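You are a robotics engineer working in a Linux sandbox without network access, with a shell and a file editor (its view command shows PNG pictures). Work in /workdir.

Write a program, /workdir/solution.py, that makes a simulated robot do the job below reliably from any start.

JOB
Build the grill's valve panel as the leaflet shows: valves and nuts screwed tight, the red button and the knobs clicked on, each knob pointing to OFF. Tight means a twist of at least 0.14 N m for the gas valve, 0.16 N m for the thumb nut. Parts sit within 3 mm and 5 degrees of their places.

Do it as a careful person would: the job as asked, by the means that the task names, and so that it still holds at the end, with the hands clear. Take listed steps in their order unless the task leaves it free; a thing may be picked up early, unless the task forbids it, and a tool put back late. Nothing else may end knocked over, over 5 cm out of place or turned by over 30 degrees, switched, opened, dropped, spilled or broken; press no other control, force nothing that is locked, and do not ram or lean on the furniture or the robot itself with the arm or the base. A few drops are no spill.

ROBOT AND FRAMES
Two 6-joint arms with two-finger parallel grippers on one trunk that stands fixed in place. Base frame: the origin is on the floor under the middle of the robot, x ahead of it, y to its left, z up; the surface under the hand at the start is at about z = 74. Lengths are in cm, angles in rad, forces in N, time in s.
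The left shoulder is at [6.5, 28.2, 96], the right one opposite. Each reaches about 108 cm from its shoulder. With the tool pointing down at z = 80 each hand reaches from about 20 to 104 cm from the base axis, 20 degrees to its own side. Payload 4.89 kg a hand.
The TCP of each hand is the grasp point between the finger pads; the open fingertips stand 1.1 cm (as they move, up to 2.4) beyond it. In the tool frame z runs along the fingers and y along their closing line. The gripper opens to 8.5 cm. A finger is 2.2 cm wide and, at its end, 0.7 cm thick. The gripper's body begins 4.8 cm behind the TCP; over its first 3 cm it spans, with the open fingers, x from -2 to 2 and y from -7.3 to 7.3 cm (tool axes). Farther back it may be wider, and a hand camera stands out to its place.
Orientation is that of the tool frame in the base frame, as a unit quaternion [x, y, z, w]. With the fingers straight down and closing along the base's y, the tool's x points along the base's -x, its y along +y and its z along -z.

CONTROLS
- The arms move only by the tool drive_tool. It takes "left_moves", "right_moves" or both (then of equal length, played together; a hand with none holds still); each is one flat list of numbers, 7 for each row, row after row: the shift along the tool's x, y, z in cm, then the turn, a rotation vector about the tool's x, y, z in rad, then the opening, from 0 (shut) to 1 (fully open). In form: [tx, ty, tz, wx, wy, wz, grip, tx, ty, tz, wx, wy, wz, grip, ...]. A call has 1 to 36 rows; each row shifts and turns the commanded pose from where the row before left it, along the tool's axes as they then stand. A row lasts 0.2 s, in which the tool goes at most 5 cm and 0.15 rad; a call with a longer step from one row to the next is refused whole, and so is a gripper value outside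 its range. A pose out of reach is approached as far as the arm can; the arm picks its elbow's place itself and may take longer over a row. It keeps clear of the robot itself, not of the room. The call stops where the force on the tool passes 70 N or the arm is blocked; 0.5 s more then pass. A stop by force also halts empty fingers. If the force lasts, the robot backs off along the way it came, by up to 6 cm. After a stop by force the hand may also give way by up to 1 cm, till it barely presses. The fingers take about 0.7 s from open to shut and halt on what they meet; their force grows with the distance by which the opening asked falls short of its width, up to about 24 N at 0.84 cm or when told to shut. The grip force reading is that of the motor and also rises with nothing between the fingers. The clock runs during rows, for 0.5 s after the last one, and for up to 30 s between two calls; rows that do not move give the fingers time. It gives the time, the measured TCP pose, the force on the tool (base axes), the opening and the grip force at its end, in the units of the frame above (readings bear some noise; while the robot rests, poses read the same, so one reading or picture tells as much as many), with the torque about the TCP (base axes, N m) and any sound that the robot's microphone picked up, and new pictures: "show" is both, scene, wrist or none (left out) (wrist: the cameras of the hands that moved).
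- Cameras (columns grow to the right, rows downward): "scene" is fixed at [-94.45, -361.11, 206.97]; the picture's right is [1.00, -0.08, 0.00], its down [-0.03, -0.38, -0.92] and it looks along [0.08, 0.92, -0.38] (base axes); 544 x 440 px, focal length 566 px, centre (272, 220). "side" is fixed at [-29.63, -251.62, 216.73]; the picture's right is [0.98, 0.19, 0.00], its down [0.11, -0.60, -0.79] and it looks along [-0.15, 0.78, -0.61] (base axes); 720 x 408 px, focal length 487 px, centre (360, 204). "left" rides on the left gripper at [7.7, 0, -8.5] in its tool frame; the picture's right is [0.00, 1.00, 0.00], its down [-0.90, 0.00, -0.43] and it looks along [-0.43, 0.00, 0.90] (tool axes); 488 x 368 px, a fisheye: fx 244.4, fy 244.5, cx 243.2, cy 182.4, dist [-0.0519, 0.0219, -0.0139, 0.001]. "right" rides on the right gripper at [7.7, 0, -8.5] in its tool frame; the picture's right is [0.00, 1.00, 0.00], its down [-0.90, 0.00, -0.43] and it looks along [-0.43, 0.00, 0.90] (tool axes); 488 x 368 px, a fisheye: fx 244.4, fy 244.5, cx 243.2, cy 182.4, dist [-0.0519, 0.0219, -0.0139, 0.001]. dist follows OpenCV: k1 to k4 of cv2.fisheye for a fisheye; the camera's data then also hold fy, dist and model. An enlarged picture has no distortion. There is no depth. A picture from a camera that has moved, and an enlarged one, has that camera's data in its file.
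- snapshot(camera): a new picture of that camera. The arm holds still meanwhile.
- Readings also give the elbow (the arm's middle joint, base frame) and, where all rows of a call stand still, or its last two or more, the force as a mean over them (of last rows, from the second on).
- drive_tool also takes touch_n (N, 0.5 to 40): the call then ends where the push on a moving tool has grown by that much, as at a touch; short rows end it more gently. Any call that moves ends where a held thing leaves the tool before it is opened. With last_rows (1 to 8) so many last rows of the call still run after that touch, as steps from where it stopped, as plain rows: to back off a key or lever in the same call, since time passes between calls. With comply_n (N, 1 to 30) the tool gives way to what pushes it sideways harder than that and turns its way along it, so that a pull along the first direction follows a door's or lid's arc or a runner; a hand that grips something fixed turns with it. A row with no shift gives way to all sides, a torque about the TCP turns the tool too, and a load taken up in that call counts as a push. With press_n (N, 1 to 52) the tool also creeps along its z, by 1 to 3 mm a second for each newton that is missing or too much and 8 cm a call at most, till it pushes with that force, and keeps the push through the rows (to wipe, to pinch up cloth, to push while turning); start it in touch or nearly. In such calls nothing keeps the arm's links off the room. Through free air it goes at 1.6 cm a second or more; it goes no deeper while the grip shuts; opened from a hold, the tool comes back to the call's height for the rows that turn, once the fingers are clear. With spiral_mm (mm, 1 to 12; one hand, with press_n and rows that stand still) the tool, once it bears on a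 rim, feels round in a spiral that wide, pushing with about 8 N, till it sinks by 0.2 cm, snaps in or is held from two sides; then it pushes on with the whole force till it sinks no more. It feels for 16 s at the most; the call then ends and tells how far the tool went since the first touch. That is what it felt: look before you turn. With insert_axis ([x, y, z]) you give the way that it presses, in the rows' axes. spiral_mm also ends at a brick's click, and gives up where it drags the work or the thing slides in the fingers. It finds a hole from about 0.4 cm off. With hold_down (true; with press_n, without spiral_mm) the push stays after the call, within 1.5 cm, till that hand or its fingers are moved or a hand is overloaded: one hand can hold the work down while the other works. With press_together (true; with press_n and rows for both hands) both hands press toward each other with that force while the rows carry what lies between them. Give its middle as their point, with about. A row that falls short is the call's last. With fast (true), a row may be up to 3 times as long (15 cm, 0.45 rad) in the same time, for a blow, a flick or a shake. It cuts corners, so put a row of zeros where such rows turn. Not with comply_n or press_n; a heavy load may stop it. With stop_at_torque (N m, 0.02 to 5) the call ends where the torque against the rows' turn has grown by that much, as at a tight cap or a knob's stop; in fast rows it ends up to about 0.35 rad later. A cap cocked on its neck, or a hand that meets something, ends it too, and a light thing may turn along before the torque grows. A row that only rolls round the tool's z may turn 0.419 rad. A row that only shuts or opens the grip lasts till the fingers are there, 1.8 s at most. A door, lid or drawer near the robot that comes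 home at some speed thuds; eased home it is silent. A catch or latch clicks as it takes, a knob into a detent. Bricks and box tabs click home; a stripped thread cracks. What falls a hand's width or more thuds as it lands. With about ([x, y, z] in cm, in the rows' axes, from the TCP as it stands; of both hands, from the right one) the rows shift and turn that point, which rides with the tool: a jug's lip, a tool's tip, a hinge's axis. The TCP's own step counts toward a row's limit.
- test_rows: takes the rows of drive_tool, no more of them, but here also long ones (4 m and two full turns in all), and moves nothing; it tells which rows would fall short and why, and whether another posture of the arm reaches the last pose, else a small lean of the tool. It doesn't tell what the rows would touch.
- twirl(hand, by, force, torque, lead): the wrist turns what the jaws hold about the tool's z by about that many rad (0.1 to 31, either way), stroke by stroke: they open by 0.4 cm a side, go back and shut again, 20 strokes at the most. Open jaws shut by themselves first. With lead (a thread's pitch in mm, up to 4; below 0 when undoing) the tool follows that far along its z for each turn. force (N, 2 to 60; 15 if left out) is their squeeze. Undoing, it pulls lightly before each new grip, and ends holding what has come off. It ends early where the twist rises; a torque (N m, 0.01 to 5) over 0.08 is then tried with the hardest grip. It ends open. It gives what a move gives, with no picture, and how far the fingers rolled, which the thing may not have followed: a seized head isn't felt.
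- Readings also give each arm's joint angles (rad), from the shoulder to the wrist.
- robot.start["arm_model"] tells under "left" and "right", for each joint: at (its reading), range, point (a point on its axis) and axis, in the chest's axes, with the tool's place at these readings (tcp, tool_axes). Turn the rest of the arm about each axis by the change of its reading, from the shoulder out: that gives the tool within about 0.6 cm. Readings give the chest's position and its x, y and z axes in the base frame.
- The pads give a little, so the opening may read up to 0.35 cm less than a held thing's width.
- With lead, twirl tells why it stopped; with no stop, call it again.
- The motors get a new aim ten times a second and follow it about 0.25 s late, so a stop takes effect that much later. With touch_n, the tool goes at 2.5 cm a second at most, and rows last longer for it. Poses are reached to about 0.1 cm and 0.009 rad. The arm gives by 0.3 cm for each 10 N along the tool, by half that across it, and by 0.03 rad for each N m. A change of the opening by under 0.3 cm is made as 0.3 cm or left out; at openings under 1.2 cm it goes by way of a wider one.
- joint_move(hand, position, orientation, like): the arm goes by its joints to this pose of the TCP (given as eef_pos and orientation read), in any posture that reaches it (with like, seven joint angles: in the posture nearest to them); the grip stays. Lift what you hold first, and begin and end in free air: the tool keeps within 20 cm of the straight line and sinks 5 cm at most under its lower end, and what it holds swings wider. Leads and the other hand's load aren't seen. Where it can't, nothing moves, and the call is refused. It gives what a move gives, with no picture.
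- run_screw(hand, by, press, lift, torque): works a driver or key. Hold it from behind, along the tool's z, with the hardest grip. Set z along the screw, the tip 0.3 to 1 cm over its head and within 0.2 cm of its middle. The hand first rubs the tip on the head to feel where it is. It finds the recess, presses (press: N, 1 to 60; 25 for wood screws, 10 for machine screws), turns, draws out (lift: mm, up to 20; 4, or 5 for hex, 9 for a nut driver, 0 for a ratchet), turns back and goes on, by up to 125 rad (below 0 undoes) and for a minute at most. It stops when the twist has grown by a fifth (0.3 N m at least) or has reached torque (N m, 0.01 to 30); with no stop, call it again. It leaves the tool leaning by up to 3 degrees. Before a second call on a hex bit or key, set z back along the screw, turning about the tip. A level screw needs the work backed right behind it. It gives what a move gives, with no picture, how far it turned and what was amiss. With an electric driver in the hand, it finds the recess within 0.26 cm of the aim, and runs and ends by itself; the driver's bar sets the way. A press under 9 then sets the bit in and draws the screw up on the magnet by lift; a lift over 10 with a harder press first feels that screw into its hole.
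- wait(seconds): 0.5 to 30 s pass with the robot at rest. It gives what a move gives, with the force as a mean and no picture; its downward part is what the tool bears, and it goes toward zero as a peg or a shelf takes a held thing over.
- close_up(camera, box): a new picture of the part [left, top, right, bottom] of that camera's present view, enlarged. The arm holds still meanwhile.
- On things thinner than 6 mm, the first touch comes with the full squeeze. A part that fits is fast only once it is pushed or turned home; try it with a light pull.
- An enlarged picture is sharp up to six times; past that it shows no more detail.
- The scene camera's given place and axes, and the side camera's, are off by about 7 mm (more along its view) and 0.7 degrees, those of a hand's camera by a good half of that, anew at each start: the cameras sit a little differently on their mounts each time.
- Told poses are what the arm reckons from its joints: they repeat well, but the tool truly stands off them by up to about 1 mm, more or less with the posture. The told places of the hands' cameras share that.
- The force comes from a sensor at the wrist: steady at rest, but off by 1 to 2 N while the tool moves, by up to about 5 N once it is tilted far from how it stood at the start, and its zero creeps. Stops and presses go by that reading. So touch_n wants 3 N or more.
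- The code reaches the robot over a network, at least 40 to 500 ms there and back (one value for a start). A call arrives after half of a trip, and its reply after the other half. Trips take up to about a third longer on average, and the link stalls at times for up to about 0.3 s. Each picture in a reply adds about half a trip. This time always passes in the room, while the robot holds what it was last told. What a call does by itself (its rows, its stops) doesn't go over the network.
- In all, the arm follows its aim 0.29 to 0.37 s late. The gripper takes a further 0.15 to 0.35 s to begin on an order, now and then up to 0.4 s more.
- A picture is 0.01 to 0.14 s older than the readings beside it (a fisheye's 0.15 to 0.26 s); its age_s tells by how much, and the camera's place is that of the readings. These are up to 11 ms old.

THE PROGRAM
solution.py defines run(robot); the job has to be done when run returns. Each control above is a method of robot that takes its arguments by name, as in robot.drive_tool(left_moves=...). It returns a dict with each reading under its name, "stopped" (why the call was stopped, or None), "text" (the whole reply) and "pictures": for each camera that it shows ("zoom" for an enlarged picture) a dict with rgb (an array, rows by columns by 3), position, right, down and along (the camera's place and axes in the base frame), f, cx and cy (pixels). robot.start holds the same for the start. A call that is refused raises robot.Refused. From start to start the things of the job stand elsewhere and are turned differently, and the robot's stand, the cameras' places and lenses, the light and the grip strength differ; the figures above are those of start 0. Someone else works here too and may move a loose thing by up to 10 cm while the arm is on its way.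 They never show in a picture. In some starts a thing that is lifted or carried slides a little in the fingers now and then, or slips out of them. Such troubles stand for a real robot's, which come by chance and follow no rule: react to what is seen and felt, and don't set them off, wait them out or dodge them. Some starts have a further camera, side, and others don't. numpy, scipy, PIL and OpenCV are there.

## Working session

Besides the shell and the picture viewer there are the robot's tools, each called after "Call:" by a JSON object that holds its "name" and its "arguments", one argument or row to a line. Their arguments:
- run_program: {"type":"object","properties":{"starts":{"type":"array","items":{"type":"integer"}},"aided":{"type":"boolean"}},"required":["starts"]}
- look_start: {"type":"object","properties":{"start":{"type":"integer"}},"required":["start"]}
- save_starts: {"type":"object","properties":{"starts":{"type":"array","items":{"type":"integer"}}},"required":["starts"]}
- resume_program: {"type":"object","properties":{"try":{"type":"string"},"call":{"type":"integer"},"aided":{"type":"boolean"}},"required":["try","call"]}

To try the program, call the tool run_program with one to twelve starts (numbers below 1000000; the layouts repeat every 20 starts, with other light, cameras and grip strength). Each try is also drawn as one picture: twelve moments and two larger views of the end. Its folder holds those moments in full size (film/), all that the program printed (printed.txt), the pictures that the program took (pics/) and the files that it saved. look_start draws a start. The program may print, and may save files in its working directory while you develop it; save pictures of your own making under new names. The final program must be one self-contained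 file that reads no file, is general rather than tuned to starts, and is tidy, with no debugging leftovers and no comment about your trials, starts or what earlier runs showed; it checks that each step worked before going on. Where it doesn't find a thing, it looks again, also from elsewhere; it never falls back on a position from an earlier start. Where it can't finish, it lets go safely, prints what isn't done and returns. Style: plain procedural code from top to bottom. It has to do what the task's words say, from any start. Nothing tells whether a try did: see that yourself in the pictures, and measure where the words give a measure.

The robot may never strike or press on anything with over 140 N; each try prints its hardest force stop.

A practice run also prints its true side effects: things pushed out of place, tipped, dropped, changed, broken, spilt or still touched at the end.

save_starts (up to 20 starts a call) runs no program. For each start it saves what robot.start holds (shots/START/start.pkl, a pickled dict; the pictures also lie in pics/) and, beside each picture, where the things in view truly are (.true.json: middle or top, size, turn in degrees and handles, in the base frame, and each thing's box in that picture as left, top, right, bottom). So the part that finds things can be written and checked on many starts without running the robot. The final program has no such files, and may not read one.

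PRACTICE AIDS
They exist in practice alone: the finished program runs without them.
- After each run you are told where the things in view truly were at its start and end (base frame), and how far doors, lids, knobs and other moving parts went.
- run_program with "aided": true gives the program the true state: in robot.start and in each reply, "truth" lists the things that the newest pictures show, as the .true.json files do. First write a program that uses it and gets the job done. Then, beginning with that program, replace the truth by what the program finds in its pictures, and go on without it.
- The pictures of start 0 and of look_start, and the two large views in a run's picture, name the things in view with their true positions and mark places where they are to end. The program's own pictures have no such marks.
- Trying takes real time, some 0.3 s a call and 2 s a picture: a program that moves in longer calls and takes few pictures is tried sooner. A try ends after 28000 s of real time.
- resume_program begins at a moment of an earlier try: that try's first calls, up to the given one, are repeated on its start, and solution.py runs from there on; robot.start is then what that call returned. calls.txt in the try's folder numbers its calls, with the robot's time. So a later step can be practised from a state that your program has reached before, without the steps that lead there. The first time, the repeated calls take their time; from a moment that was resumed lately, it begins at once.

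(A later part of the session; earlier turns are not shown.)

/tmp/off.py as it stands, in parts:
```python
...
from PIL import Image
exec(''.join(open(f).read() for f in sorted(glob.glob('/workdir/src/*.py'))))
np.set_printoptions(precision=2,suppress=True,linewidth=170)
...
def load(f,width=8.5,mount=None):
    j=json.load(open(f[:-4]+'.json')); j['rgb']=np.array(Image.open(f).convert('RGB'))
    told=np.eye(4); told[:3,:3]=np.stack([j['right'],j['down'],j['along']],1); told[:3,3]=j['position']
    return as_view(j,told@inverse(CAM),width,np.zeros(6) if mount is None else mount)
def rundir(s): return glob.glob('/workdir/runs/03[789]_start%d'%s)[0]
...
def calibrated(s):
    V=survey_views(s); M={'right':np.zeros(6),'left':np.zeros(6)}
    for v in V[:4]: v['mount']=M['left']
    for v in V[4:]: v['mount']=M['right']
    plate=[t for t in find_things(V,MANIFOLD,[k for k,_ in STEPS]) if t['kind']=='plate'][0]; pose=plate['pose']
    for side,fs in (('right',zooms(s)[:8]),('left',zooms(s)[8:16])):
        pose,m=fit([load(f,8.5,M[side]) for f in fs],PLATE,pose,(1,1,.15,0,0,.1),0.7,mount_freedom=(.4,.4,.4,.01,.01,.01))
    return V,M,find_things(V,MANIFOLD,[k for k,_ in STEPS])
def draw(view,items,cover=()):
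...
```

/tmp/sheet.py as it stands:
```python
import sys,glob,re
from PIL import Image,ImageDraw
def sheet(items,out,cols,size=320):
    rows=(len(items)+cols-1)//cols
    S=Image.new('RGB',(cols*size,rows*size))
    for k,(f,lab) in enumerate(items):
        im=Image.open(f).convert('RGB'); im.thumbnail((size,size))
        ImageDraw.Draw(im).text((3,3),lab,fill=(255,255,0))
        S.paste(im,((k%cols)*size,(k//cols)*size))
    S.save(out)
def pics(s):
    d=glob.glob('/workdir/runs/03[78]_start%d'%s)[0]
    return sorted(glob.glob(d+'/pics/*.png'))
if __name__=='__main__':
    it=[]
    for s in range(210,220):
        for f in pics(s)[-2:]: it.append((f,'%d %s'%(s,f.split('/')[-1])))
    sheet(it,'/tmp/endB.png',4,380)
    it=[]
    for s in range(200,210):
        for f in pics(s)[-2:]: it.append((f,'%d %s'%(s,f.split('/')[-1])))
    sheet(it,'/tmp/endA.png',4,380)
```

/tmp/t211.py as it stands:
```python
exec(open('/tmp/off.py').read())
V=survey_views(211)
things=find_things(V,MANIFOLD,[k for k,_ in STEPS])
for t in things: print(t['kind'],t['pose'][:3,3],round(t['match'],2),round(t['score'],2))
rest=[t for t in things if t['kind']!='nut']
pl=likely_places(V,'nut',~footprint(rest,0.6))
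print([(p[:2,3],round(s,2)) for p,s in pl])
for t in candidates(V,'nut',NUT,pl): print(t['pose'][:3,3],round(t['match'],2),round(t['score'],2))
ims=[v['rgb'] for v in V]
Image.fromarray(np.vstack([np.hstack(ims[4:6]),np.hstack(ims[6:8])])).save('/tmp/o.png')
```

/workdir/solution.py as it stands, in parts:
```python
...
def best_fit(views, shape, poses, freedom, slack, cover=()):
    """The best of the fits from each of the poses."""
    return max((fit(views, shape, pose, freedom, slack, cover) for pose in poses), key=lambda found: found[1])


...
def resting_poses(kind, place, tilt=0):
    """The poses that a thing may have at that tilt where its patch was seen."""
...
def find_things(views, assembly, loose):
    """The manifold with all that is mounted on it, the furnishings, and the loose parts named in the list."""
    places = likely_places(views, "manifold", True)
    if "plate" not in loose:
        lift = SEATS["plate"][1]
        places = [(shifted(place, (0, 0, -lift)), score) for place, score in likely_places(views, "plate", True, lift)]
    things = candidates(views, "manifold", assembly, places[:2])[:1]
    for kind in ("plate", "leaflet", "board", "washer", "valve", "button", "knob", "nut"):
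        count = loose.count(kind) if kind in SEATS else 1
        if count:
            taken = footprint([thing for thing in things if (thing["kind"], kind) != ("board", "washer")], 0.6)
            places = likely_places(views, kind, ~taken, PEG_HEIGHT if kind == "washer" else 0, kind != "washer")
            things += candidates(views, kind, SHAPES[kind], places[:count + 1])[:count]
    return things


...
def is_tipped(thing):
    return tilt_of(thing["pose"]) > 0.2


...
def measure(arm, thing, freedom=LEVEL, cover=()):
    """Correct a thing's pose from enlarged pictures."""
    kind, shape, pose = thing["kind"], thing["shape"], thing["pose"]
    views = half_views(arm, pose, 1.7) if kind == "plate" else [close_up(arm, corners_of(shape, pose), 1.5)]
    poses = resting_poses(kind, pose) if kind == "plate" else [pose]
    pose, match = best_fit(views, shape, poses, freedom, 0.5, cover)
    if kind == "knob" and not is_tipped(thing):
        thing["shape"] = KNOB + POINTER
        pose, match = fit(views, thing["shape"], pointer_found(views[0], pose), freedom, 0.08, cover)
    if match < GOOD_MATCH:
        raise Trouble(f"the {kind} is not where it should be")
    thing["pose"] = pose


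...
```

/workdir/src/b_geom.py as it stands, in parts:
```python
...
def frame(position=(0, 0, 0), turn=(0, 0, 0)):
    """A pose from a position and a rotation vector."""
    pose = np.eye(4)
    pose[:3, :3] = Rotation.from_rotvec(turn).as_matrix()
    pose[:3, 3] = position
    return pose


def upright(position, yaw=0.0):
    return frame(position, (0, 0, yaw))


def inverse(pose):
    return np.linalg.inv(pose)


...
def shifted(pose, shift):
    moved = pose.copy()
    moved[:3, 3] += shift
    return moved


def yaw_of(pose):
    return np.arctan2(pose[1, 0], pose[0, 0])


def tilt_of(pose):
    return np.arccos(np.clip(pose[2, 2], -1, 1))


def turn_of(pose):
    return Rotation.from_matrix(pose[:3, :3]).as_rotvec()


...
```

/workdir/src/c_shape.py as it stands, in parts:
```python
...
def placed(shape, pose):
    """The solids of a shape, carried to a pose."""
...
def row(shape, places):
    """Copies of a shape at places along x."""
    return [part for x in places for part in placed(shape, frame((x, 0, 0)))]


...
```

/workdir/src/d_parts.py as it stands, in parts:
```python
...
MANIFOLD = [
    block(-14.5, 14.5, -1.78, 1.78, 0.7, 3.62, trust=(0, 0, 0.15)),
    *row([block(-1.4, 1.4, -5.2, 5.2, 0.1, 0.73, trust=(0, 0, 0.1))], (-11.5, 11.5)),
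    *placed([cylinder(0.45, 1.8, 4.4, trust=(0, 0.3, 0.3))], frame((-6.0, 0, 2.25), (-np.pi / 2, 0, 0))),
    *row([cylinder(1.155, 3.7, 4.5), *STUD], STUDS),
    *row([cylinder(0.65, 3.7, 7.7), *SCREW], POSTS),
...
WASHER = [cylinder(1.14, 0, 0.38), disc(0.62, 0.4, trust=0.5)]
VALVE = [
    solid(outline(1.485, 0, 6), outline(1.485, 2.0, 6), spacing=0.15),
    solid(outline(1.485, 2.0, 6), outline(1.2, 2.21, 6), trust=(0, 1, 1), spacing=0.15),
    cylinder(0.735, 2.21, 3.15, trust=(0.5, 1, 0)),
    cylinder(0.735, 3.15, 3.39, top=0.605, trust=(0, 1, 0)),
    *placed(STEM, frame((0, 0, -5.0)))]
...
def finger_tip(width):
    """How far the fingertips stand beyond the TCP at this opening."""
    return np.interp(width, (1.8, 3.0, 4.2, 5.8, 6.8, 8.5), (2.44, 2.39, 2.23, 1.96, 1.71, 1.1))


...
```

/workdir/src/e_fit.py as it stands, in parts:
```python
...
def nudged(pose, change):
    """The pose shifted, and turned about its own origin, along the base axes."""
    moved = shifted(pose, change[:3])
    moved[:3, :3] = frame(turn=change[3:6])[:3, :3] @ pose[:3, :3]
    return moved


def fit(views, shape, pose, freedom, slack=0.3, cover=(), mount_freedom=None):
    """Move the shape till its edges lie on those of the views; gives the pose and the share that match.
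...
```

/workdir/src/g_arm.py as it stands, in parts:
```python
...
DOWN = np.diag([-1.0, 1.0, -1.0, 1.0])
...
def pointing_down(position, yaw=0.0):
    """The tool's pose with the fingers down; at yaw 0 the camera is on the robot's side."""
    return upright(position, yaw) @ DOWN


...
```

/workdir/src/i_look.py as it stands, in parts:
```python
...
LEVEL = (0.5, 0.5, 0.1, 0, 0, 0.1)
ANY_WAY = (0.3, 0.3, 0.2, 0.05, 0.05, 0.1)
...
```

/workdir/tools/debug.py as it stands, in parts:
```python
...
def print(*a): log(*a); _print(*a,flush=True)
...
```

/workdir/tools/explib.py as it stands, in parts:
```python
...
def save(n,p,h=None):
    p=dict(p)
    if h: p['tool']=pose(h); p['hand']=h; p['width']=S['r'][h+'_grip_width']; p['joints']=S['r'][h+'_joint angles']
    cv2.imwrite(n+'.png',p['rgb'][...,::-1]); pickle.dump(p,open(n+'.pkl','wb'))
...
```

View /tmp/o.png

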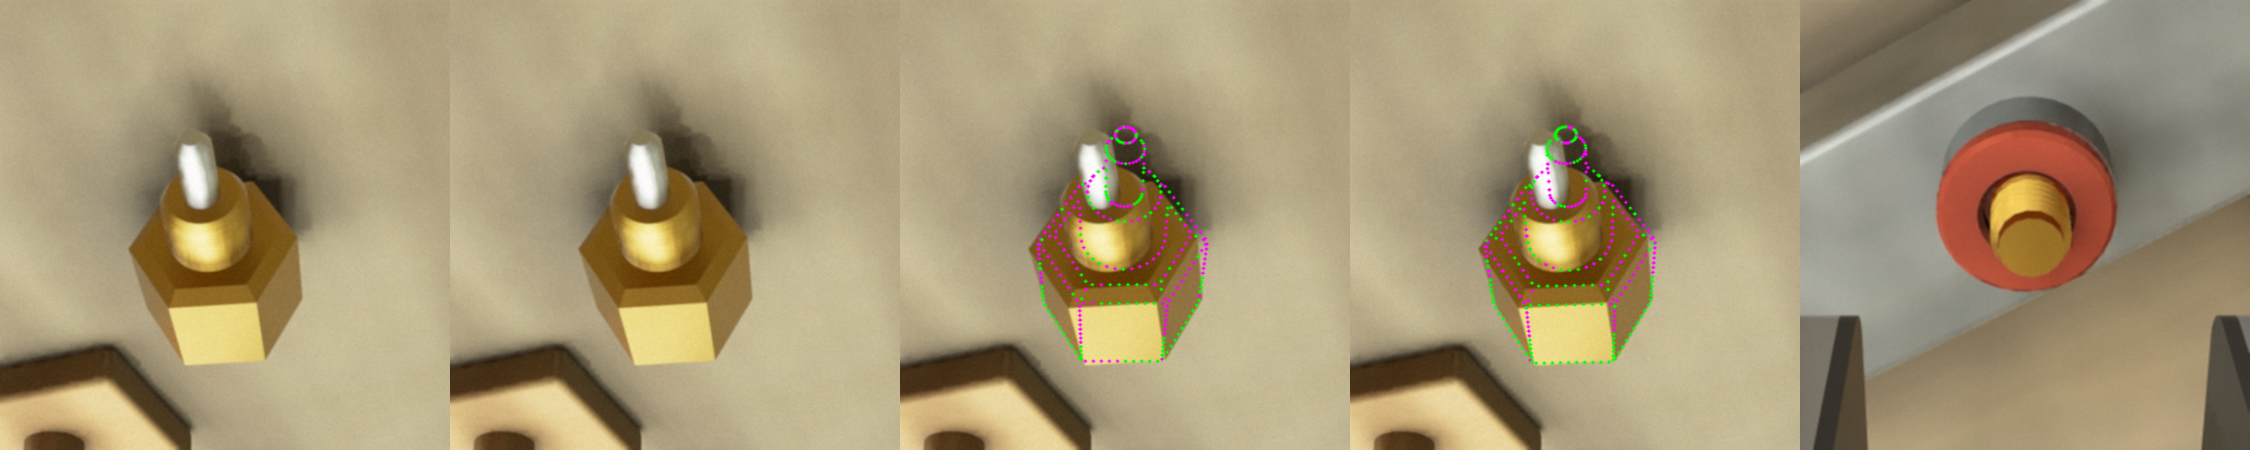

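```bash
cd /workdir && cat > /tmp/t214.py <<'E'
exec(open('/tmp/off.py').read())
V,M,things=calibrated(214)
z=load(rundir(214)+'/pics/167_zoom.png',5.97,M['left']); ims=[]
t=[t for t in things if t['kind']=='valve'][1]
for turn in (-0.24,-0.12,0,0.12,0.24):
    p,m=fit([z],VALVE,nudged(t['pose'],(0,0,0,0,0,turn)),LEVEL,0.5); print('  fit',turn,p[:3,3],p[:3,2],m)
V,M,things=calibrated(201); man=things[0]
z=[load(rundir(201)+'/pics/%d_zoom.png'%n,3.4,M['left']) for n in (117,119,120)]
seat=man['pose']@upright((4,0,4.53))
for d in ((0,0,0),(0.1,0,0),(0,0.1,0),(-0.1,0,0.1),(0,-0.1,0.2),(0,0,0.3)):
    p,m=fit(z[:1],WASHER,shifted(seat,d),ANY_WAY,0.5); print('washer',p[:3,3],np.degrees(tilt_of(p)),m,seat[:3,3]); ims.append(draw(z[0],[(WASHER,p)]))
shape=MANIFOLD+row(placed(WASHER,frame((0,0,4.53))),(-8.8,-2.4)); about=frame((4,0,0))
for turn in np.arange(-3,2)*0.045:
    q,m=fit(z[1:],shape,man['pose']@about@upright((0,0,0),turn)@inverse(about),LEVEL,0.35,placed(WASHER,p)); print(turn,q[:3,3],np.degrees(yaw_of(q)),m,(inverse(q@upright((4,0,4.53)))@p)[:3,3])
Image.fromarray(np.hstack(ims[::2])).save('/tmp/o.png')
E
python /tmp/t214.py
```

```text
  fit -0.24 [60.67 16.06 75.18] [0.5  0.87 0.  ] 0.35201037999919754
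  fit -0.12 [60.74 16.14 75.21] [0.4  0.92 0.  ] 0.4596713950461449
  fit 0 [60.79 16.25 75.27] [0.33 0.94 0.  ] 0.43727336507162823
  fit 0.12 [60.8  16.19 75.24] [0.25 0.97 0.  ] 0.7856736696036958
  fit 0.24 [60.81 16.19 75.24] [0.25 0.97 0.  ] 0.7852683163676603
washer [54.71  2.27 78.55] 0.533603663474272 0.7768973194035732 [54.69  2.17 78.51]
washer [54.72  2.27 78.54] 0.5983637091257459 0.7764999076734945 [54.69  2.17 78.51]
washer [54.71  2.27 78.55] 0.5157928285052287 0.7769901929485115 [54.69  2.17 78.51]
washer [54.7   2.28 78.58] 0.26021176077281094 0.7764958946670747 [54.69  2.17 78.51]
washer [54.69  2.28 78.6 ] 0.12308006771139698 0.7758213880671702 [54.69  2.17 78.51]
washer [54.67  2.29 78.63] 0.13405527088683708 0.7745265414892193 [54.69  2.17 78.51]
-0.135 [54.61 -1.68 74.07] 91.73234475473059 0.26580469732489487 [-0.03 -0.18  0.03]
-0.09 [54.85 -1.7  74.05] 95.13211877151109 0.40277406292455237 [-0.02 -0.18  0.05]
-0.045 [55.06 -1.71 74.18] 97.30876343430698 0.46103488362098016 [ 0.01 -0.13 -0.08]
0.0 [55.37 -1.62 74.04] 98.50258557639266 0.7210294499117396 [-0.03  0.12  0.07]
0.045 [55.68 -1.59 73.94] 100.1654620715091 0.47676639708076424 [-0.01  0.3   0.17]
```

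View /tmp/o.png

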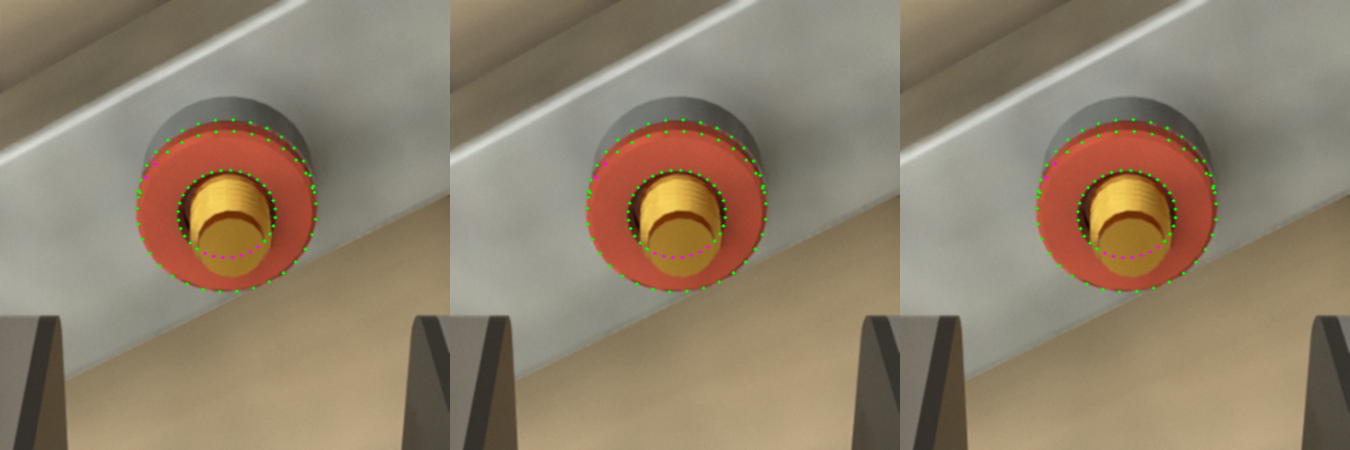

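```bash
cd /workdir && cat > /tmp/t201.py <<'E'
exec(open('/tmp/off.py').read())
V,M,things=calibrated(201); man=things[0]
z=[load(rundir(201)+'/pics/%d_zoom.png'%n,w,M['left']) for n,w in ((104,5.3),(111,2.2),(117,3.4))]
seat=man['pose']@upright((4,0,4.53))
# hold
ims=[]
hold=inverse(pointing_down((0,0,finger_tip(2.28)-0.2)))
for tip in (-0.2,0,0.2):
    p,m=fit([z[1]],WASHER,z[1]['tool']@hold@frame(turn=(0,tip,0)),ANY_WAY,0.25); h=inverse(z[1]['tool'])@p; print('hold',h[:3,3],np.degrees(tilt_of(DOWN@h)),turn_of(DOWN@h),m); ims.append(draw(z[1],[(WASHER,p)]))
for ax in (0,1):
  for tip in (-0.1,-0.05,0.05,0.1):
    for dz in (0,-0.15,0.15):
      p,m=fit(z[2:],WASHER,nudged(seat,[0,0.1,dz,*(tip*z[2]['tool'][:3,ax])]),ANY_WAY,0.5); print(ax,tip,dz,(p-seat)[:3,3],round(np.degrees(tilt_of(p)),1),round(m,2))
Image.fromarray(np.hstack(ims)).save('/tmp/o.png')
E
python /tmp/t201.py; sed -n 92,100p runs/037_start201/calls.txt
```

```text
hold [-0.34  0.01  2.5 ] 5.092133832373351 [-0.01 -0.09 -0.01] 0.6745429331733434
hold [-0.14 -0.01  2.24] 2.467147228515986 [-0.02  0.04 -0.  ] 0.7561141863154528
hold [-0.04 -0.02  2.1 ] 4.952128735653826 [ 0.    0.09 -0.  ] 0.7658400094871219
0 -0.1 0 [0.04 0.11 0.02] 3.9 0.75
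0 -0.1 -0.15 [ 0.07  0.1  -0.04] 4.6 0.74
0 -0.1 0.15 [0.01 0.12 0.08] 3.2 0.75
0 -0.05 0 [0.02 0.11 0.04] 1.2 0.77
0 -0.05 -0.15 [0.04 0.1  0.  ] 1.4 0.77
0 -0.05 0.15 [0.   0.12 0.09] 1.1 0.77
0 0.05 0 [0.02 0.1  0.04] 1.4 0.78
0 0.05 -0.15 [ 0.04  0.09 -0.  ] 1.6 0.77
0 0.05 0.15 [-0.    0.11  0.08] 1.3 0.78
0 0.1 0 [0.03 0.09 0.02] 3.0 0.76
0 0.1 -0.15 [ 0.05  0.08 -0.03] 3.3 0.76
0 0.1 0.15 [0.01 0.1  0.07] 2.9 0.76
1 -0.1 0 [ 0.06  0.09 -0.02] 2.2 0.77
1 -0.1 -0.15 [ 0.08  0.08 -0.07] 2.6 0.77
1 -0.1 0.15 [0.04 0.1  0.02] 1.9 0.77
1 -0.05 0 [0.04 0.1  0.01] 1.4 0.78
1 -0.05 -0.15 [ 0.06  0.09 -0.03] 1.7 0.77
1 -0.05 0.15 [0.02 0.11 0.05] 1.0 0.78
1 0.05 0 [0.   0.11 0.07] 0.3 0.77
1 0.05 -0.15 [0.03 0.1  0.03] 0.1 0.77
1 0.05 0.15 [-0.02  0.12  0.11] 0.6 0.77
1 0.1 0 [-0.02  0.12  0.13] 4.6 0.74
1 0.1 -0.15 [0.01 0.11 0.08] 4.4 0.73
1 0.1 0.15 [-0.04  0.13  0.17] 4.8 0.73
92 198.4 s drive_tool
93 200.4 s drive_tool
94 202.2 s drive_tool
95 203.9 s drive_tool
96 204.2 s close_up
97 204.5 s close_up
98 204.8 s close_up
99 208.2 s drive_tool
100 209.4 s drive_tool
```

```bash
cd /workdir && cp solution.py /tmp/solution_proven_20of20.py && python - <<'E'
import glob
def sub(old,new):
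    hits=[f for f in glob.glob('src/*.py') if old in open(f).read()]
    assert len(hits)==1,(old,hits)
    s=open(hits[0]).read(); assert s.count(old)==1
    open(hits[0],'w').write(s.replace(old,new))
sub("places[:count + 1])[:count]","places[:count + 4])[:count]")
sub('''    poses = resting_poses(kind, pose) if kind == "plate" else [pose]
    pose, match = best_fit(views, shape, poses, freedom, 0.5, cover)
''','''    level = pose if is_tipped(thing) else upright(pose[:3, 3], yaw_of(pose))
    guesses = [pose, *(nudged(level, (0, 0, 0, 0, 0, turn)) for turn in (0, -0.12, 0.12))]
    pose, match = best_fit(views, shape, resting_poses(kind, pose) if kind == "plate" else guesses, freedom, 0.5, cover)
''')
E
cat src/*.py > solution.py; awk 'length>120' solution.py; python -c "import solution"; diff /tmp/solution_proven_20of20.py solution.py; python /tmp/t211.py | grep -a "^nut\|^knob\|^plate\|^leaf\|^board"; md5sum solution.py
```

```text
545c545
<             things += candidates(views, kind, SHAPES[kind], places[:count + 1])[:count]
---
>             things += candidates(views, kind, SHAPES[kind], places[:count + 4])[:count]
1018,1019c1018,1020
<     poses = resting_poses(kind, pose) if kind == "plate" else [pose]
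<     pose, match = best_fit(views, shape, poses, freedom, 0.5, cover)
---
>     level = pose if is_tipped(thing) else upright(pose[:3, 3], yaw_of(pose))
>     guesses = [pose, *(nudged(level, (0, 0, 0, 0, 0, turn)) for turn in (0, -0.12, 0.12))]
>     pose, match = best_fit(views, shape, resting_poses(kind, pose) if kind == "plate" else guesses, freedom, 0.5, cover)
plate [48.95  6.3  73.67] 0.85 0.87
leaflet [81.43 15.55 73.93] 0.85 0.9
board [65.12 28.21 73.86] 0.8 0.94
knob [ 70.05 -13.75  73.93] 0.83 0.84
knob [ 64.02 -25.52  73.87] 0.84 0.82
knob [41.56 -0.8  73.95] 0.76 0.76
nut [ 73.18 -20.96  73.9 ] 0.76 0.74
nut [ 78.15 -11.68  73.97] 0.7 0.44
d321850dafd8f0a043565c101e05808d  solution.py
```

Call:
{"name": "run_program", "arguments": {
  "starts": [311,314,301,300,302,303,304,305,306,307],
  "aided": false
}}

```text
start 311: the program ran to its end; ended at 1660 s after 408 calls; force stops 0; side effects: none; picture: runs/039_start311/film.png
truly, at the start (base frame, cm): gas manifold middle [61.3, 5.0, 78.7], turned -99.0 degrees; sealing washer middle [59.5, 27.5, 76.2], turned -85.0 degrees; sealing washer middle [65.3, 28.0, 76.2], turned -85.0 degrees; sealing washer middle [71.1, 28.6, 76.2], turned -85.0 degrees; fascia plate middle [49.1, 6.1, 74.8], turned -90.0 degrees; gas valve middle [48.0, 29.2, 75.3], turned -136.0 degrees; gas valve middle [49.0, 37.7, 75.3], turned 72.0 degrees; gas valve middle [42.6, 16.1, 75.3], turned 29.0 degrees; thumb nut middle [78.4, -11.8, 74.7], turned -8.0 degrees; thumb nut middle [73.1, -21.1, 74.7], turned 70.0 degrees; control knob middle [69.9, -13.8, 75.2], turned -95.0 degrees; control knob middle [41.7, -1.0, 75.2], turned -170.0 degrees; control knob middle [63.9, -25.7, 75.2], turned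 -33.0 degrees; spark button middle [52.4, -16.1, 74.9], turned 140.0 degrees; peg board middle [65.3, 28.0, 75.3], turned -85.0 degrees; leaflet middle [87.1, 15.0, 87.3], turned -95.0 degrees
truly, at the end (base frame, cm): gas manifold middle [61.1, 5.1, 78.7], turned -105.0 degrees; fascia plate middle [61.1, 5.2, 81.2], turned -105.0 degrees; gas valve middle [60.1, 1.2, 81.4], turned 109.0 degrees; gas valve middle [63.3, 13.6, 81.4], turned 50.0 degrees; gas valve middle [61.7, 7.4, 81.4], turned 21.0 degrees; thumb nut middle [57.7, -8.0, 82.8], turned -65.0 degrees; thumb nut middle [64.6, 18.3, 82.8], turned 28.0 degrees; control knob middle [63.3, 13.6, 83.6], turned -105.0 degrees; control knob middle [60.1, 1.2, 83.6], turned -105.0 degrees; control knob middle [61.7, 7.4, 83.6], turned -104.0 degrees; spark button middle [58.7, -4.0, 83.3], turned 158.0 degrees; blueberry dish middle [51.0, 64.8, 76.6], turned -90.0 degrees; wire trivet middle [70.0, 64.3, 75.5], turned -90.0 degrees; dough round middle [53.0, 87.9, 75.8], turned 25.0 degrees; dough round middle [45.6, 87.9, 75.8], turned -44.0 degrees
Trying again: the nut is not where it should be.
The panel is built.

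start 314: the program ran to its end; ended at 1618 s after 409 calls; force stops 0; side effects: none; picture: runs/039_start314/film.png
truly, at the start (base frame, cm): gas manifold middle [57.7, -10.8, 78.7], turned -84.0 degrees; sealing washer middle [42.7, 11.0, 76.2], turned -90.0 degrees; sealing washer middle [48.5, 11.1, 76.2], turned -90.0 degrees; sealing washer middle [54.3, 11.1, 76.2], turned -90.0 degrees; fascia plate middle [41.0, -8.7, 74.8], turned -95.0 degrees; gas valve middle [61.2, 18.5, 75.3], turned -104.0 degrees; gas valve middle [59.6, 32.8, 75.3], turned -90.0 degrees; gas valve middle [41.1, 21.0, 75.3], turned 46.0 degrees; thumb nut middle [49.4, -36.6, 74.7], turned -146.0 degrees; thumb nut middle [65.9, -33.5, 74.7], turned 76.0 degrees; control knob middle [45.0, -41.5, 75.2], turned -179.0 degrees; control knob middle [59.4, -39.2, 75.2], turned 55.0 degrees; control knob middle [37.2, -28.6, 75.2], turned 24.0 degrees; spark button middle [53.1, -41.7, 74.9], turned -68.0 degrees; wire trivet middle [60.0, 49.3, 75.5], turned -90.0 degrees; peg board middle [48.5, 11.1, 75.3], turned -90.0 degrees
truly, at the end (base frame, cm): gas manifold middle [57.5, -10.6, 78.7], turned -89.0 degrees; sealing washer middle [57.5, -14.6, 78.8], turned -98.0 degrees; fascia plate middle [57.5, -10.7, 81.2], turned -89.0 degrees; gas valve middle [57.3, -1.8, 81.4], turned -58.0 degrees; gas valve middle [57.4, -8.2, 81.4], turned -147.0 degrees; gas valve middle [57.6, -14.6, 81.4], turned 0.0 degrees; thumb nut middle [57.8, -24.2, 82.8], turned 174.0 degrees; thumb nut middle [57.2, 3.0, 82.8], turned 43.0 degrees; control knob middle [57.6, -14.6, 83.6], turned -89.0 degrees; control knob middle [57.3, -1.8, 83.6], turned -89.0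 degrees; control knob middle [57.4, -8.2, 83.6], turned -88.0 degrees; spark button middle [57.7, -20.0, 83.3], turned -127.0 degrees
Trying again: the valve slipped out of the fingers.
The panel is built.

start 301: the program ran to its end; ended at 1452 s after 410 calls; force stops 0; side effects: none; picture: runs/039_start301/film.png
truly, at the start (base frame, cm): gas manifold middle [55.4, -1.8, 78.7], turned 98.0 degrees; sealing washer middle [51.5, 21.5, 76.2], turned -102.0 degrees; sealing washer middle [57.2, 20.3, 76.2], turned -102.0 degrees; sealing washer middle [62.9, 19.0, 76.2], turned -102.0 degrees; fascia plate middle [37.1, 12.9, 74.8], turned -93.0 degrees; gas valve middle [49.2, 39.6, 75.3], turned 32.0 degrees; gas valve middle [37.5, 34.7, 75.3], turned 11.0 degrees; gas valve middle [58.2, 40.1, 75.3], turned -16.0 degrees; thumb nut middle [35.9, -19.7, 74.7], turned 111.0 degrees; thumb nut middle [41.4, -27.6, 74.7], turned 60.0 degrees; control knob middle [64.4, -20.8, 75.2], turned 159.0 degrees; control knob middle [56.6, -31.1, 75.2], turned 87.0 degrees; control knob middle [75.4, -23.0, 75.2], turned -176.0 degrees; spark button middle [39.3, -14.0, 74.9], turned -40.0 degrees; peg board middle [57.2, 20.3, 75.3], turned -102.0 degrees; leaflet middle [80.1, 10.4, 87.3], turned -89.0 degrees
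truly, at the end (base frame, cm): gas manifold middle [55.5, -1.7, 78.7], turned 91.0 degrees; fascia plate middle [55.6, -1.6, 81.2], turned 91.0 degrees; gas valve middle [55.6, -4.1, 81.4], turned 36.0 degrees; gas valve middle [55.7, -10.5, 81.4], turned 6.0 degrees; gas valve middle [55.5, 2.3, 81.4], turned 7.0 degrees; thumb nut middle [55.8, -15.3, 82.8], turned 85.0 degrees; thumb nut middle [55.3, 11.9, 82.8], turned 45.0 degrees; control knob middle [55.7, -10.5, 83.6], turned 91.0 degrees; control knob middle [55.6, -4.1, 83.6], turned 91.0 degrees; control knob middle [55.5, 2.3, 83.6], turned 91.0 degrees; spark button middle [55.4, 7.7, 83.3], turned 11.0 degrees; wire trivet middle [60.0, 64.3, 75.5], turned -90.0 degrees; blueberry dish middle [41.0, 64.8, 76.6], turned -90.0 degrees; dough round middle [43.0, 87.9, 75.8], turned 25.0 degrees
The panel is built.

start 300: the program ran to its end; ended at 1528 s after 386 calls; force stops 0; side effects: none; picture: runs/039_start300/film.png
truly, at the start (base frame, cm): gas manifold middle [52.8, -5.6, 78.7], turned 99.0 degrees; sealing washer middle [48.2, 15.2, 76.2], turned -82.0 degrees; sealing washer middle [54.0, 16.0, 76.2], turned -82.0 degrees; sealing washer middle [59.7, 16.7, 76.2], turned -82.0 degrees; fascia plate middle [39.2, -5.2, 74.8], turned -87.0 degrees; gas valve middle [49.5, 25.1, 75.3], turned 99.0 degrees; gas valve middle [45.6, 32.5, 75.3], turned 3.0 degrees; gas valve middle [37.4, 20.7, 75.3], turned 151.0 degrees; thumb nut middle [62.5, -25.5, 74.7], turned 86.0 degrees; thumb nut middle [31.8, -6.3, 74.7], turned -76.0 degrees; control knob middle [57.3, -28.0, 75.2], turned -21.0 degrees; control knob middle [49.8, -27.2, 75.2], turned -180.0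 degrees; control knob middle [39.4, -27.0, 75.2], turned 1.0 degrees; spark button middle [70.3, -36.9, 74.9], turned -9.0 degrees; leaflet middle [79.2, -5.2, 87.3], turned -85.0 degrees; peg board middle [54.0, 16.0, 75.3], turned -82.0 degrees
truly, at the end (base frame, cm): gas manifold middle [52.8, -5.6, 78.7], turned 96.0 degrees; sealing washer middle [53.8, -14.3, 78.8], turned 171.0 degrees; sealing washer middle [53.1, -8.0, 78.8], turned -67.0 degrees; fascia plate middle [52.8, -5.6, 81.2], turned 96.0 degrees; gas valve middle [52.4, -1.6, 81.4], turned 69.0 degrees; gas valve middle [53.1, -8.0, 81.4], turned -21.0 degrees; gas valve middle [53.8, -14.4, 81.4], turned -51.0 degrees; thumb nut middle [51.4, 7.9, 82.8], turned 57.0 degrees; thumb nut middle [54.3, -19.1, 82.8], turned 82.0 degrees; control knob middle [53.8, -14.4, 83.6], turned 97.0 degrees; control knob middle [53.1, -8.0, 83.6], turned 96.0 degrees; control knob middle [52.4, -1.6, 83.6], turned 96.0 degrees; spark button middle [51.8, 3.7, 83.3], turned -69.0 degrees; wire trivet middle [60.0, 54.3, 75.5], turned -90.0 degrees; blueberry dish middle [41.0, 54.8, 76.6], turned -90.0 degrees; dough round middle [43.0, 77.9, 75.8], turned 25.0 degrees
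The panel is built.

start 302: the program ran to its end; ended at 1423 s after 394 calls; force stops 0; side effects: none; picture: runs/039_start302/film.png
truly, at the start (base frame, cm): gas manifold middle [51.7, -2.2, 78.7], turned -97.0 degrees; sealing washer middle [40.6, 26.0, 76.2], turned -89.0 degrees; sealing washer middle [46.4, 26.2, 76.2], turned -89.0 degrees; sealing washer middle [52.2, 26.3, 76.2], turned -89.0 degrees; fascia plate middle [32.1, 1.2, 74.8], turned -87.0 degrees; gas valve middle [30.8, 25.2, 75.3], turned -41.0 degrees; gas valve middle [45.7, 33.8, 75.3], turned -13.0 degrees; gas valve middle [53.0, 36.8, 75.3], turned -144.0 degrees; thumb nut middle [60.4, -23.3, 74.7], turned 111.0 degrees; thumb nut middle [37.3, -32.5, 74.7], turned -82.0 degrees; control knob middle [39.8, -27.0, 75.2], turned -121.0 degrees; control knob middle [51.1, -23.3, 75.2], turned -151.0 degrees; control knob middle [40.6, -14.5, 75.2], turned 180.0 degrees; spark button middle [45.9, -29.0, 74.9], turned 128.0 degrees; leaflet middle [70.5, 2.3, 87.3], turned -92.0 degrees; wire trivet middle [55.0, 59.3, 75.5], turned -90.0 degrees
truly, at the end (base frame, cm): gas manifold middle [51.4, -2.1, 78.7], turned -104.0 degrees; sealing washer middle [51.9, 0.2, 78.8], turned -102.0 degrees; sealing washer middle [53.5, 6.4, 78.8], turned -37.0 degrees; sealing washer middle [50.4, -6.0, 78.8], turned -73.0 degrees; fascia plate middle [51.4, -2.1, 81.2], turned -104.0 degrees; gas valve middle [52.0, 0.2, 81.4], turned 20.0 degrees; gas valve middle [50.4, -6.0, 81.4], turned -9.0 degrees; gas valve middle [53.5, 6.4, 81.4], turned 49.0 degrees; thumb nut middle [48.0, -15.3, 82.8], turned 71.0 degrees; thumb nut middle [54.7, 11.1, 82.8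], turned -113.0 degrees; control knob middle [53.5, 6.4, 83.6], turned -104.0 degrees; control knob middle [50.4, -6.0, 83.6], turned -104.0 degrees; control knob middle [52.0, 0.2, 83.6], turned -105.0 degrees; spark button middle [49.1, -11.2, 83.3], turned 173.0 degrees
The panel is built.

start 303: the program ran to its end; ended at 1480 s after 386 calls; force stops 0; side effects: none; picture: runs/039_start303/film.png
truly, at the start (base frame, cm): gas manifold middle [45.0, 9.1, 78.7], turned -98.0 degrees; sealing washer middle [42.4, 31.5, 76.2], turned -83.0 degrees; sealing washer middle [48.2, 32.3, 76.2], turned -83.0 degrees; sealing washer middle [53.9, 33.0, 76.2], turned -83.0 degrees; fascia plate middle [31.2, 15.2, 74.8], turned 85.0 degrees; gas valve middle [62.3, 46.3, 75.3], turned -8.0 degrees; gas valve middle [41.6, 41.5, 75.3], turned 111.0 degrees; gas valve middle [56.3, 24.3, 75.3], turned 175.0 degrees; thumb nut middle [43.2, -16.2, 74.7], turned 113.0 degrees; thumb nut middle [54.9, -21.7, 74.7], turned -17.0 degrees; control knob middle [33.1, -20.0, 75.2], turned 163.0 degrees; control knob middle [46.7, -22.2, 75.2], turned 5.0 degrees; control knob middle [47.2, -10.3, 75.2], turned -106.0 degrees; spark button middle [57.5, 4.5, 74.9], turned -13.0 degrees; peg board middle [48.2, 32.3, 75.3], turned -83.0 degrees; leaflet middle [75.9, 6.1, 87.3], turned -107.0 degrees
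truly, at the end (base frame, cm): gas manifold middle [44.4, 9.2, 78.7], turned -104.0 degrees; sealing washer middle [46.4, 17.7, 78.8], turned -38.0 degrees; sealing washer middle [44.9, 11.5, 78.8], turned -116.0 degrees; sealing washer middle [43.4, 5.3, 78.8], turned -57.0 degrees; fascia plate middle [44.4, 9.2, 81.2], turned -104.0 degrees; gas valve middle [44.9, 11.5, 81.4], turned 20.0 degrees; gas valve middle [46.5, 17.7, 81.4], turned -159.0 degrees; gas valve middle [43.4, 5.3, 81.4], turned -71.0 degrees; thumb nut middle [47.7, 22.4, 82.8], turned 49.0 degrees; thumb nut middle [41.0, -4.0, 82.8], turned -59.0 degrees; control knob middle [46.5, 17.7, 83.6], turned -104.0 degrees; control knob middle [43.4, 5.3, 83.6], turned -105.0 degrees; control knob middle [44.9, 11.5, 83.6], turned -104.0 degrees; spark button middle [42.1, 0.1, 83.3], turned 11.0 degrees; wire trivet middle [55.0, 69.3, 75.5], turned -90.0 degrees; blueberry dish middle [36.0, 69.8, 76.6], turned -90.0 degrees
The panel is built.

start 304: the program ran to its end; ended at 1605 s after 433 calls; force stops 0; side effects: none; picture: runs/039_start304/film.png
truly, at the start (base frame, cm): gas manifold middle [52.3, -4.1, 78.7], turned -79.0 degrees; sealing washer middle [40.7, 16.5, 76.2], turned -90.0 degrees; sealing washer middle [46.5, 16.5, 76.2], turned -90.0 degrees; sealing washer middle [52.3, 16.5, 76.2], turned -90.0 degrees; fascia plate middle [32.9, 3.0, 74.8], turned -92.0 degrees; gas valve middle [56.7, 24.3, 75.3], turned 63.0 degrees; gas valve middle [46.0, 23.4, 75.3], turned 74.0 degrees; gas valve middle [61.0, 33.9, 75.3], turned -50.0 degrees; thumb nut middle [37.6, -30.7, 74.7], turned 116.0 degrees; thumb nut middle [41.2, -14.7, 74.7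], turned 31.0 degrees; control knob middle [32.1, -18.5, 75.2], turned 39.0 degrees; control knob middle [50.9, -27.1, 75.2], turned -109.0 degrees; control knob middle [67.4, -32.5, 75.2], turned -113.0 degrees; spark button middle [32.8, -36.9, 74.9], turned -144.0 degrees; peg board middle [46.5, 16.5, 75.3], turned -90.0 degrees; leaflet middle [74.0, 3.1, 87.3], turned -83.0 degrees
truly, at the end (base frame, cm): gas manifold middle [52.1, -4.0, 78.7], turned -81.0 degrees; fascia plate middle [52.1, -4.1, 81.2], turned -81.0 degrees; gas valve middle [52.7, -8.0, 81.4], turned -48.0 degrees; gas valve middle [51.7, -1.7, 81.4], turned 41.0 degrees; gas valve middle [50.7, 4.6, 81.4], turned -21.0 degrees; thumb nut middle [54.3, -17.5, 82.8], turned 90.0 degrees; thumb nut middle [49.9, 9.4, 82.8], turned -16.0 degrees; control knob middle [50.7, 4.6, 83.6], turned -81.0 degrees; control knob middle [52.7, -8.0, 83.6], turned -81.0 degrees; control knob middle [51.7, -1.7, 83.6], turned -80.0 degrees; spark button middle [53.6, -13.3, 83.3], turned 171.0 degrees; wire trivet middle [55.0, 54.3, 75.5], turned -90.0 degrees; blueberry dish middle [36.0, 54.8, 76.6], turned -90.0 degrees; dough round middle [38.0, 77.9, 75.8], turned 25.0 degrees; leaflet middle [76.4, 83.5, 87.3], turned -90.0 degrees; dough round middle [30.6, 77.9, 75.8], turned -44.0 degrees
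Trying again: the plate is not to be seen between the fingers.
The panel is built.

start 305: the program ran to its end; ended at 2317 s after 626 calls; force stops 0; side effects: none; picture: runs/039_start305/film.png
truly, at the start (base frame, cm): gas manifold middle [56.3, 4.2, 78.7], turned -76.0 degrees; sealing washer middle [37.8, 27.3, 76.2], turned -92.0 degrees; sealing washer middle [43.6, 27.1, 76.2], turned -92.0 degrees; sealing washer middle [49.4, 26.9, 76.2], turned -92.0 degrees; fascia plate middle [38.7, 6.4, 74.8], turned -80.0 degrees; gas valve middle [59.7, 42.0, 75.3], turned 68.0 degrees; gas valve middle [39.2, 34.5, 75.3], turned 35.0 degrees; gas valve middle [56.4, 34.3, 75.3], turned 78.0 degrees; thumb nut middle [39.8, -30.2, 74.7], turned -12.0 degrees; thumb nut middle [70.7, -18.7, 74.7], turned 61.0 degrees; control knob middle [43.6, -22.8, 75.2], turned 129.0 degrees; control knob middle [43.2, -14.9, 75.2], turned 174.0 degrees; control knob middle [37.6, -20.0, 75.2], turned 87.0 degrees; spark button middle [51.3, -25.6, 74.9], turned 74.0 degrees; peg board middle [43.6, 27.1, 75.3], turned -92.0 degrees; leaflet middle [81.1, 7.8, 87.3], turned -93.0 degrees
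truly, at the end (base frame, cm): gas manifold middle [55.9, 4.2, 78.7], turned -80.0 degrees; sealing washer middle [56.5, 0.3, 78.8], turned -104.0 degrees; fascia plate middle [38.7, 6.4, 74.8], turned -80.0 degrees; gas valve middle [54.4, 12.9, 81.4], turned 15.0 degrees; gas valve middle [45.5, 22.1, 75.4], turned -39.0 degrees; gas valve middle [55.5, 6.6, 81.4], turned 100.0 degrees; thumb nut middle [39.8, -30.2, 74.7], turned -12.0 degrees; thumb nut middle [70.7, -18.7, 74.7], turned 61.0 degrees; control knob middle [43.6, -22.8, 75.2], turned 129.0 degrees; control knob middle [43.2, -14.9, 75.2], turned 174.0 degrees; control knob middle [37.6, -20.0, 75.2], turned 87.0 degrees; spark button middle [51.3, -25.6, 74.9], turned 74.0 degrees; wire trivet middle [60.0, 64.3, 75.5], turned -90.0 degrees; blueberry dish middle [41.0, 64.8, 76.6], turned -90.0 degrees; dough round middle [43.0, 87.9, 75.8], turned 25.0 degrees
Trying again: the valve slipped out of the fingers.
Trying again: the valve slipped out of the fingers.
Trying again: no valve is to be seen.
Trying again: no valve is to be seen.
Trying again: no valve is to be seen.
Trying again: no valve is to be seen.
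Trying again: no valve is to be seen.
Trying again: no valve is to be seen.
Trying again: no valve is to be seen.
Trying again: no valve is to be seen.
Trying again: no valve is to be seen.
Trying again: no valve is to be seen.
Not done: valve, plate, nut, nut, knob, knob, knob, button

start 306: the program ran to its end; ended at 1507 s after 406 calls; force stops 0; side effects: none; picture: runs/039_start306/film.png
truly, at the start (base frame, cm): gas manifold middle [46.2, 4.4, 78.7], turned -100.0 degrees; sealing washer middle [35.7, 26.5, 76.2], turned -90.0 degrees; sealing washer middle [41.5, 26.5, 76.2], turned -90.0 degrees; sealing washer middle [47.3, 26.5, 76.2], turned -90.0 degrees; fascia plate middle [31.4, 6.5, 74.8], turned 99.0 degrees; gas valve middle [27.6, 32.5, 75.3], turned 21.0 degrees; gas valve middle [53.9, 28.0, 75.3], turned -115.0 degrees; gas valve middle [33.4, 42.9, 75.3], turned 37.0 degrees; thumb nut middle [33.0, -23.8, 74.7], turned -44.0 degrees; thumb nut middle [66.3, -22.2, 74.7], turned -107.0 degrees; control knob middle [25.1, -26.4, 75.2], turned 36.0 degrees; control knob middle [30.2, -17.8, 75.2], turned 161.0 degrees; control knob middle [39.1, -25.1, 75.2], turned 59.0 degrees; spark button middle [44.9, -14.5, 74.9], turned -134.0 degrees; peg board middle [41.5, 26.5, 75.3], turned -90.0 degrees; leaflet middle [70.0, 5.1, 87.3], turned -83.0 degrees
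truly, at the end (base frame, cm): gas manifold middle [45.7, 4.5, 78.7], turned -107.0 degrees; sealing washer middle [46.4, 6.8, 78.8], turned -100.0 degrees; sealing washer middle [44.6, 0.7, 78.8], turned -80.0 degrees; sealing washer middle [48.3, 12.9, 78.8], turned -55.0 degrees; fascia plate middle [45.7, 4.6, 81.2], turned -107.0 degrees; gas valve middle [44.5, 0.7, 81.4], turned 47.0 degrees; gas valve middle [46.4, 6.8, 81.4], turned 79.0 degrees; gas valve middle [48.3, 13.0, 81.4], turned 47.0 degrees; thumb nut middle [41.7, -8.5, 82.8], turned -60.0 degrees; thumb nut middle [49.7, 17.6, 82.8], turned 150.0 degrees; control knob middle [48.3, 13.0, 83.6], turned -107.0 degrees; control knob middle [46.4, 6.8, 83.6], turned -108.0 degrees; control knob middle [44.5, 0.7, 83.6], turned -107.0 degrees; spark button middle [43.0, -4.4, 83.3], turned -172.0 degrees; wire trivet middle [50.0, 64.3, 75.5], turned -90.0 degrees; blueberry dish middle [31.0, 64.8, 76.6], turned -90.0 degrees
The panel is built.

start 307: the program ran to its end; ended at 1467 s after 383 calls; force stops 0; side effects: none; picture: runs/039_start307/film.png
truly, at the start (base frame, cm): gas manifold middle [48.0, -1.2, 78.7], turned -86.0 degrees; sealing washer middle [40.9, 19.3, 76.2], turned -88.0 degrees; sealing washer middle [46.7, 19.5, 76.2], turned -88.0 degrees; sealing washer middle [52.5, 19.7, 76.2], turned -88.0 degrees; fascia plate middle [25.2, 7.3, 74.8], turned -94.0 degrees; gas valve middle [52.8, 40.2, 75.3], turned 53.0 degrees; gas valve middle [43.1, 33.9, 75.3], turned 138.0 degrees; gas valve middle [49.4, 48.7, 75.3], turned -92.0 degrees; thumb nut middle [27.3, -24.5, 74.7], turned -46.0 degrees; thumb nut middle [59.0, -27.8, 74.7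], turned -140.0 degrees; control knob middle [35.1, -4.8, 75.2], turned 35.0 degrees; control knob middle [35.3, -12.8, 75.2], turned -133.0 degrees; control knob middle [51.6, -23.7, 75.2], turned 67.0 degrees; spark button middle [44.4, -21.0, 74.9], turned -56.0 degrees; leaflet middle [70.1, -2.1, 87.3], turned -81.0 degrees; peg board middle [46.7, 19.5, 75.3], turned -88.0 degrees
truly, at the end (base frame, cm): gas manifold middle [47.8, -1.1, 78.7], turned -87.0 degrees; sealing washer middle [47.6, 1.3, 78.8], turned -77.0 degrees; sealing washer middle [47.3, 7.7, 78.8], turned -122.0 degrees; sealing washer middle [48.0, -5.1, 78.8], turned -106.0 degrees; fascia plate middle [47.8, -1.0, 81.2], turned -86.0 degrees; gas valve middle [48.1, -5.1, 81.4], turned 67.0 degrees; gas valve middle [47.3, 7.7, 81.4], turned 66.0 degrees; gas valve middle [47.7, 1.3, 81.4], turned -85.0 degrees; thumb nut middle [47.0, 12.5, 82.8], turned -68.0 degrees; thumb nut middle [48.7, -14.7, 82.8], turned -139.0 degrees; control knob middle [47.7, 1.3, 83.6], turned -86.0 degrees; control knob middle [47.3, 7.7, 83.6], turned -87.0 degrees; control knob middle [48.1, -5.1, 83.6], turned -87.0 degrees; spark button middle [48.4, -10.5, 83.3], turned -149.0 degrees; wire trivet middle [50.0, 64.3, 75.5], turned -90.0 degrees; blueberry dish middle [31.0, 64.8, 76.6], turned -90.0 degrees
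The panel is built.
```

```bash
cd /workdir && cat > /tmp/s4.py <<'E'
import sys; sys.path.insert(0,'/tmp')
import sheet as S,glob
def num(f): return int(f.split('/')[-1][:3])
p=[f for f in sorted(glob.glob('/workdir/runs/039_start305/pics/*.png')) if num(f)>0]
idx=[k for k,f in enumerate(p) if 'zoom' not in f]; st=idx[::8]; print([num(p[k]) for k in st])
k=st[2]; print([f[-13:-4] for f in p[k-3:st[5]]])
it=[(f,f[-13:-4]) for f in p[k-1:k+4]+p[k+8:st[3]][:10]]
S.sheet(it,'/tmp/o.png',5,380)
E
python /tmp/s4.py
```

```text
[4, 151, 263, 359, 393, 427, 466, 509, 543, 576, 622, 655]
['/240_zoom', '/246_zoom', '/253_zoom', '/263_left', '/265_left', '/267_left', '/269_left', '273_right', '275_right', '277_right', '279_right', '/282_zoom', '/285_zoom', '/287_zoom', '/289_zoom', '/291_zoom', '/293_zoom', '/296_zoom', '/298_zoom', '/300_zoom', '/302_zoom', '/304_zoom', '/306_zoom', '/309_zoom', '/316_zoom', '/322_zoom', '/328_zoom', '/335_zoom', '/342_zoom', '/352_zoom', '/353_zoom', '/354_zoom', '/359_left', '/361_left', '/363_left', '/365_left', '368_right', '370_right', '372_right', '374_right', '/377_zoom', '/380_zoom', '/382_zoom', '/384_zoom', '/386_zoom', '/388_zoom', '/393_left', '/395_left', '/397_left', '/399_left', '402_right', '404_right', '406_right', '408_right', '/411_zoom', '/413_zoom', '/416_zoom', '/418_zoom', '/420_zoom', '/422_zoom']
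```

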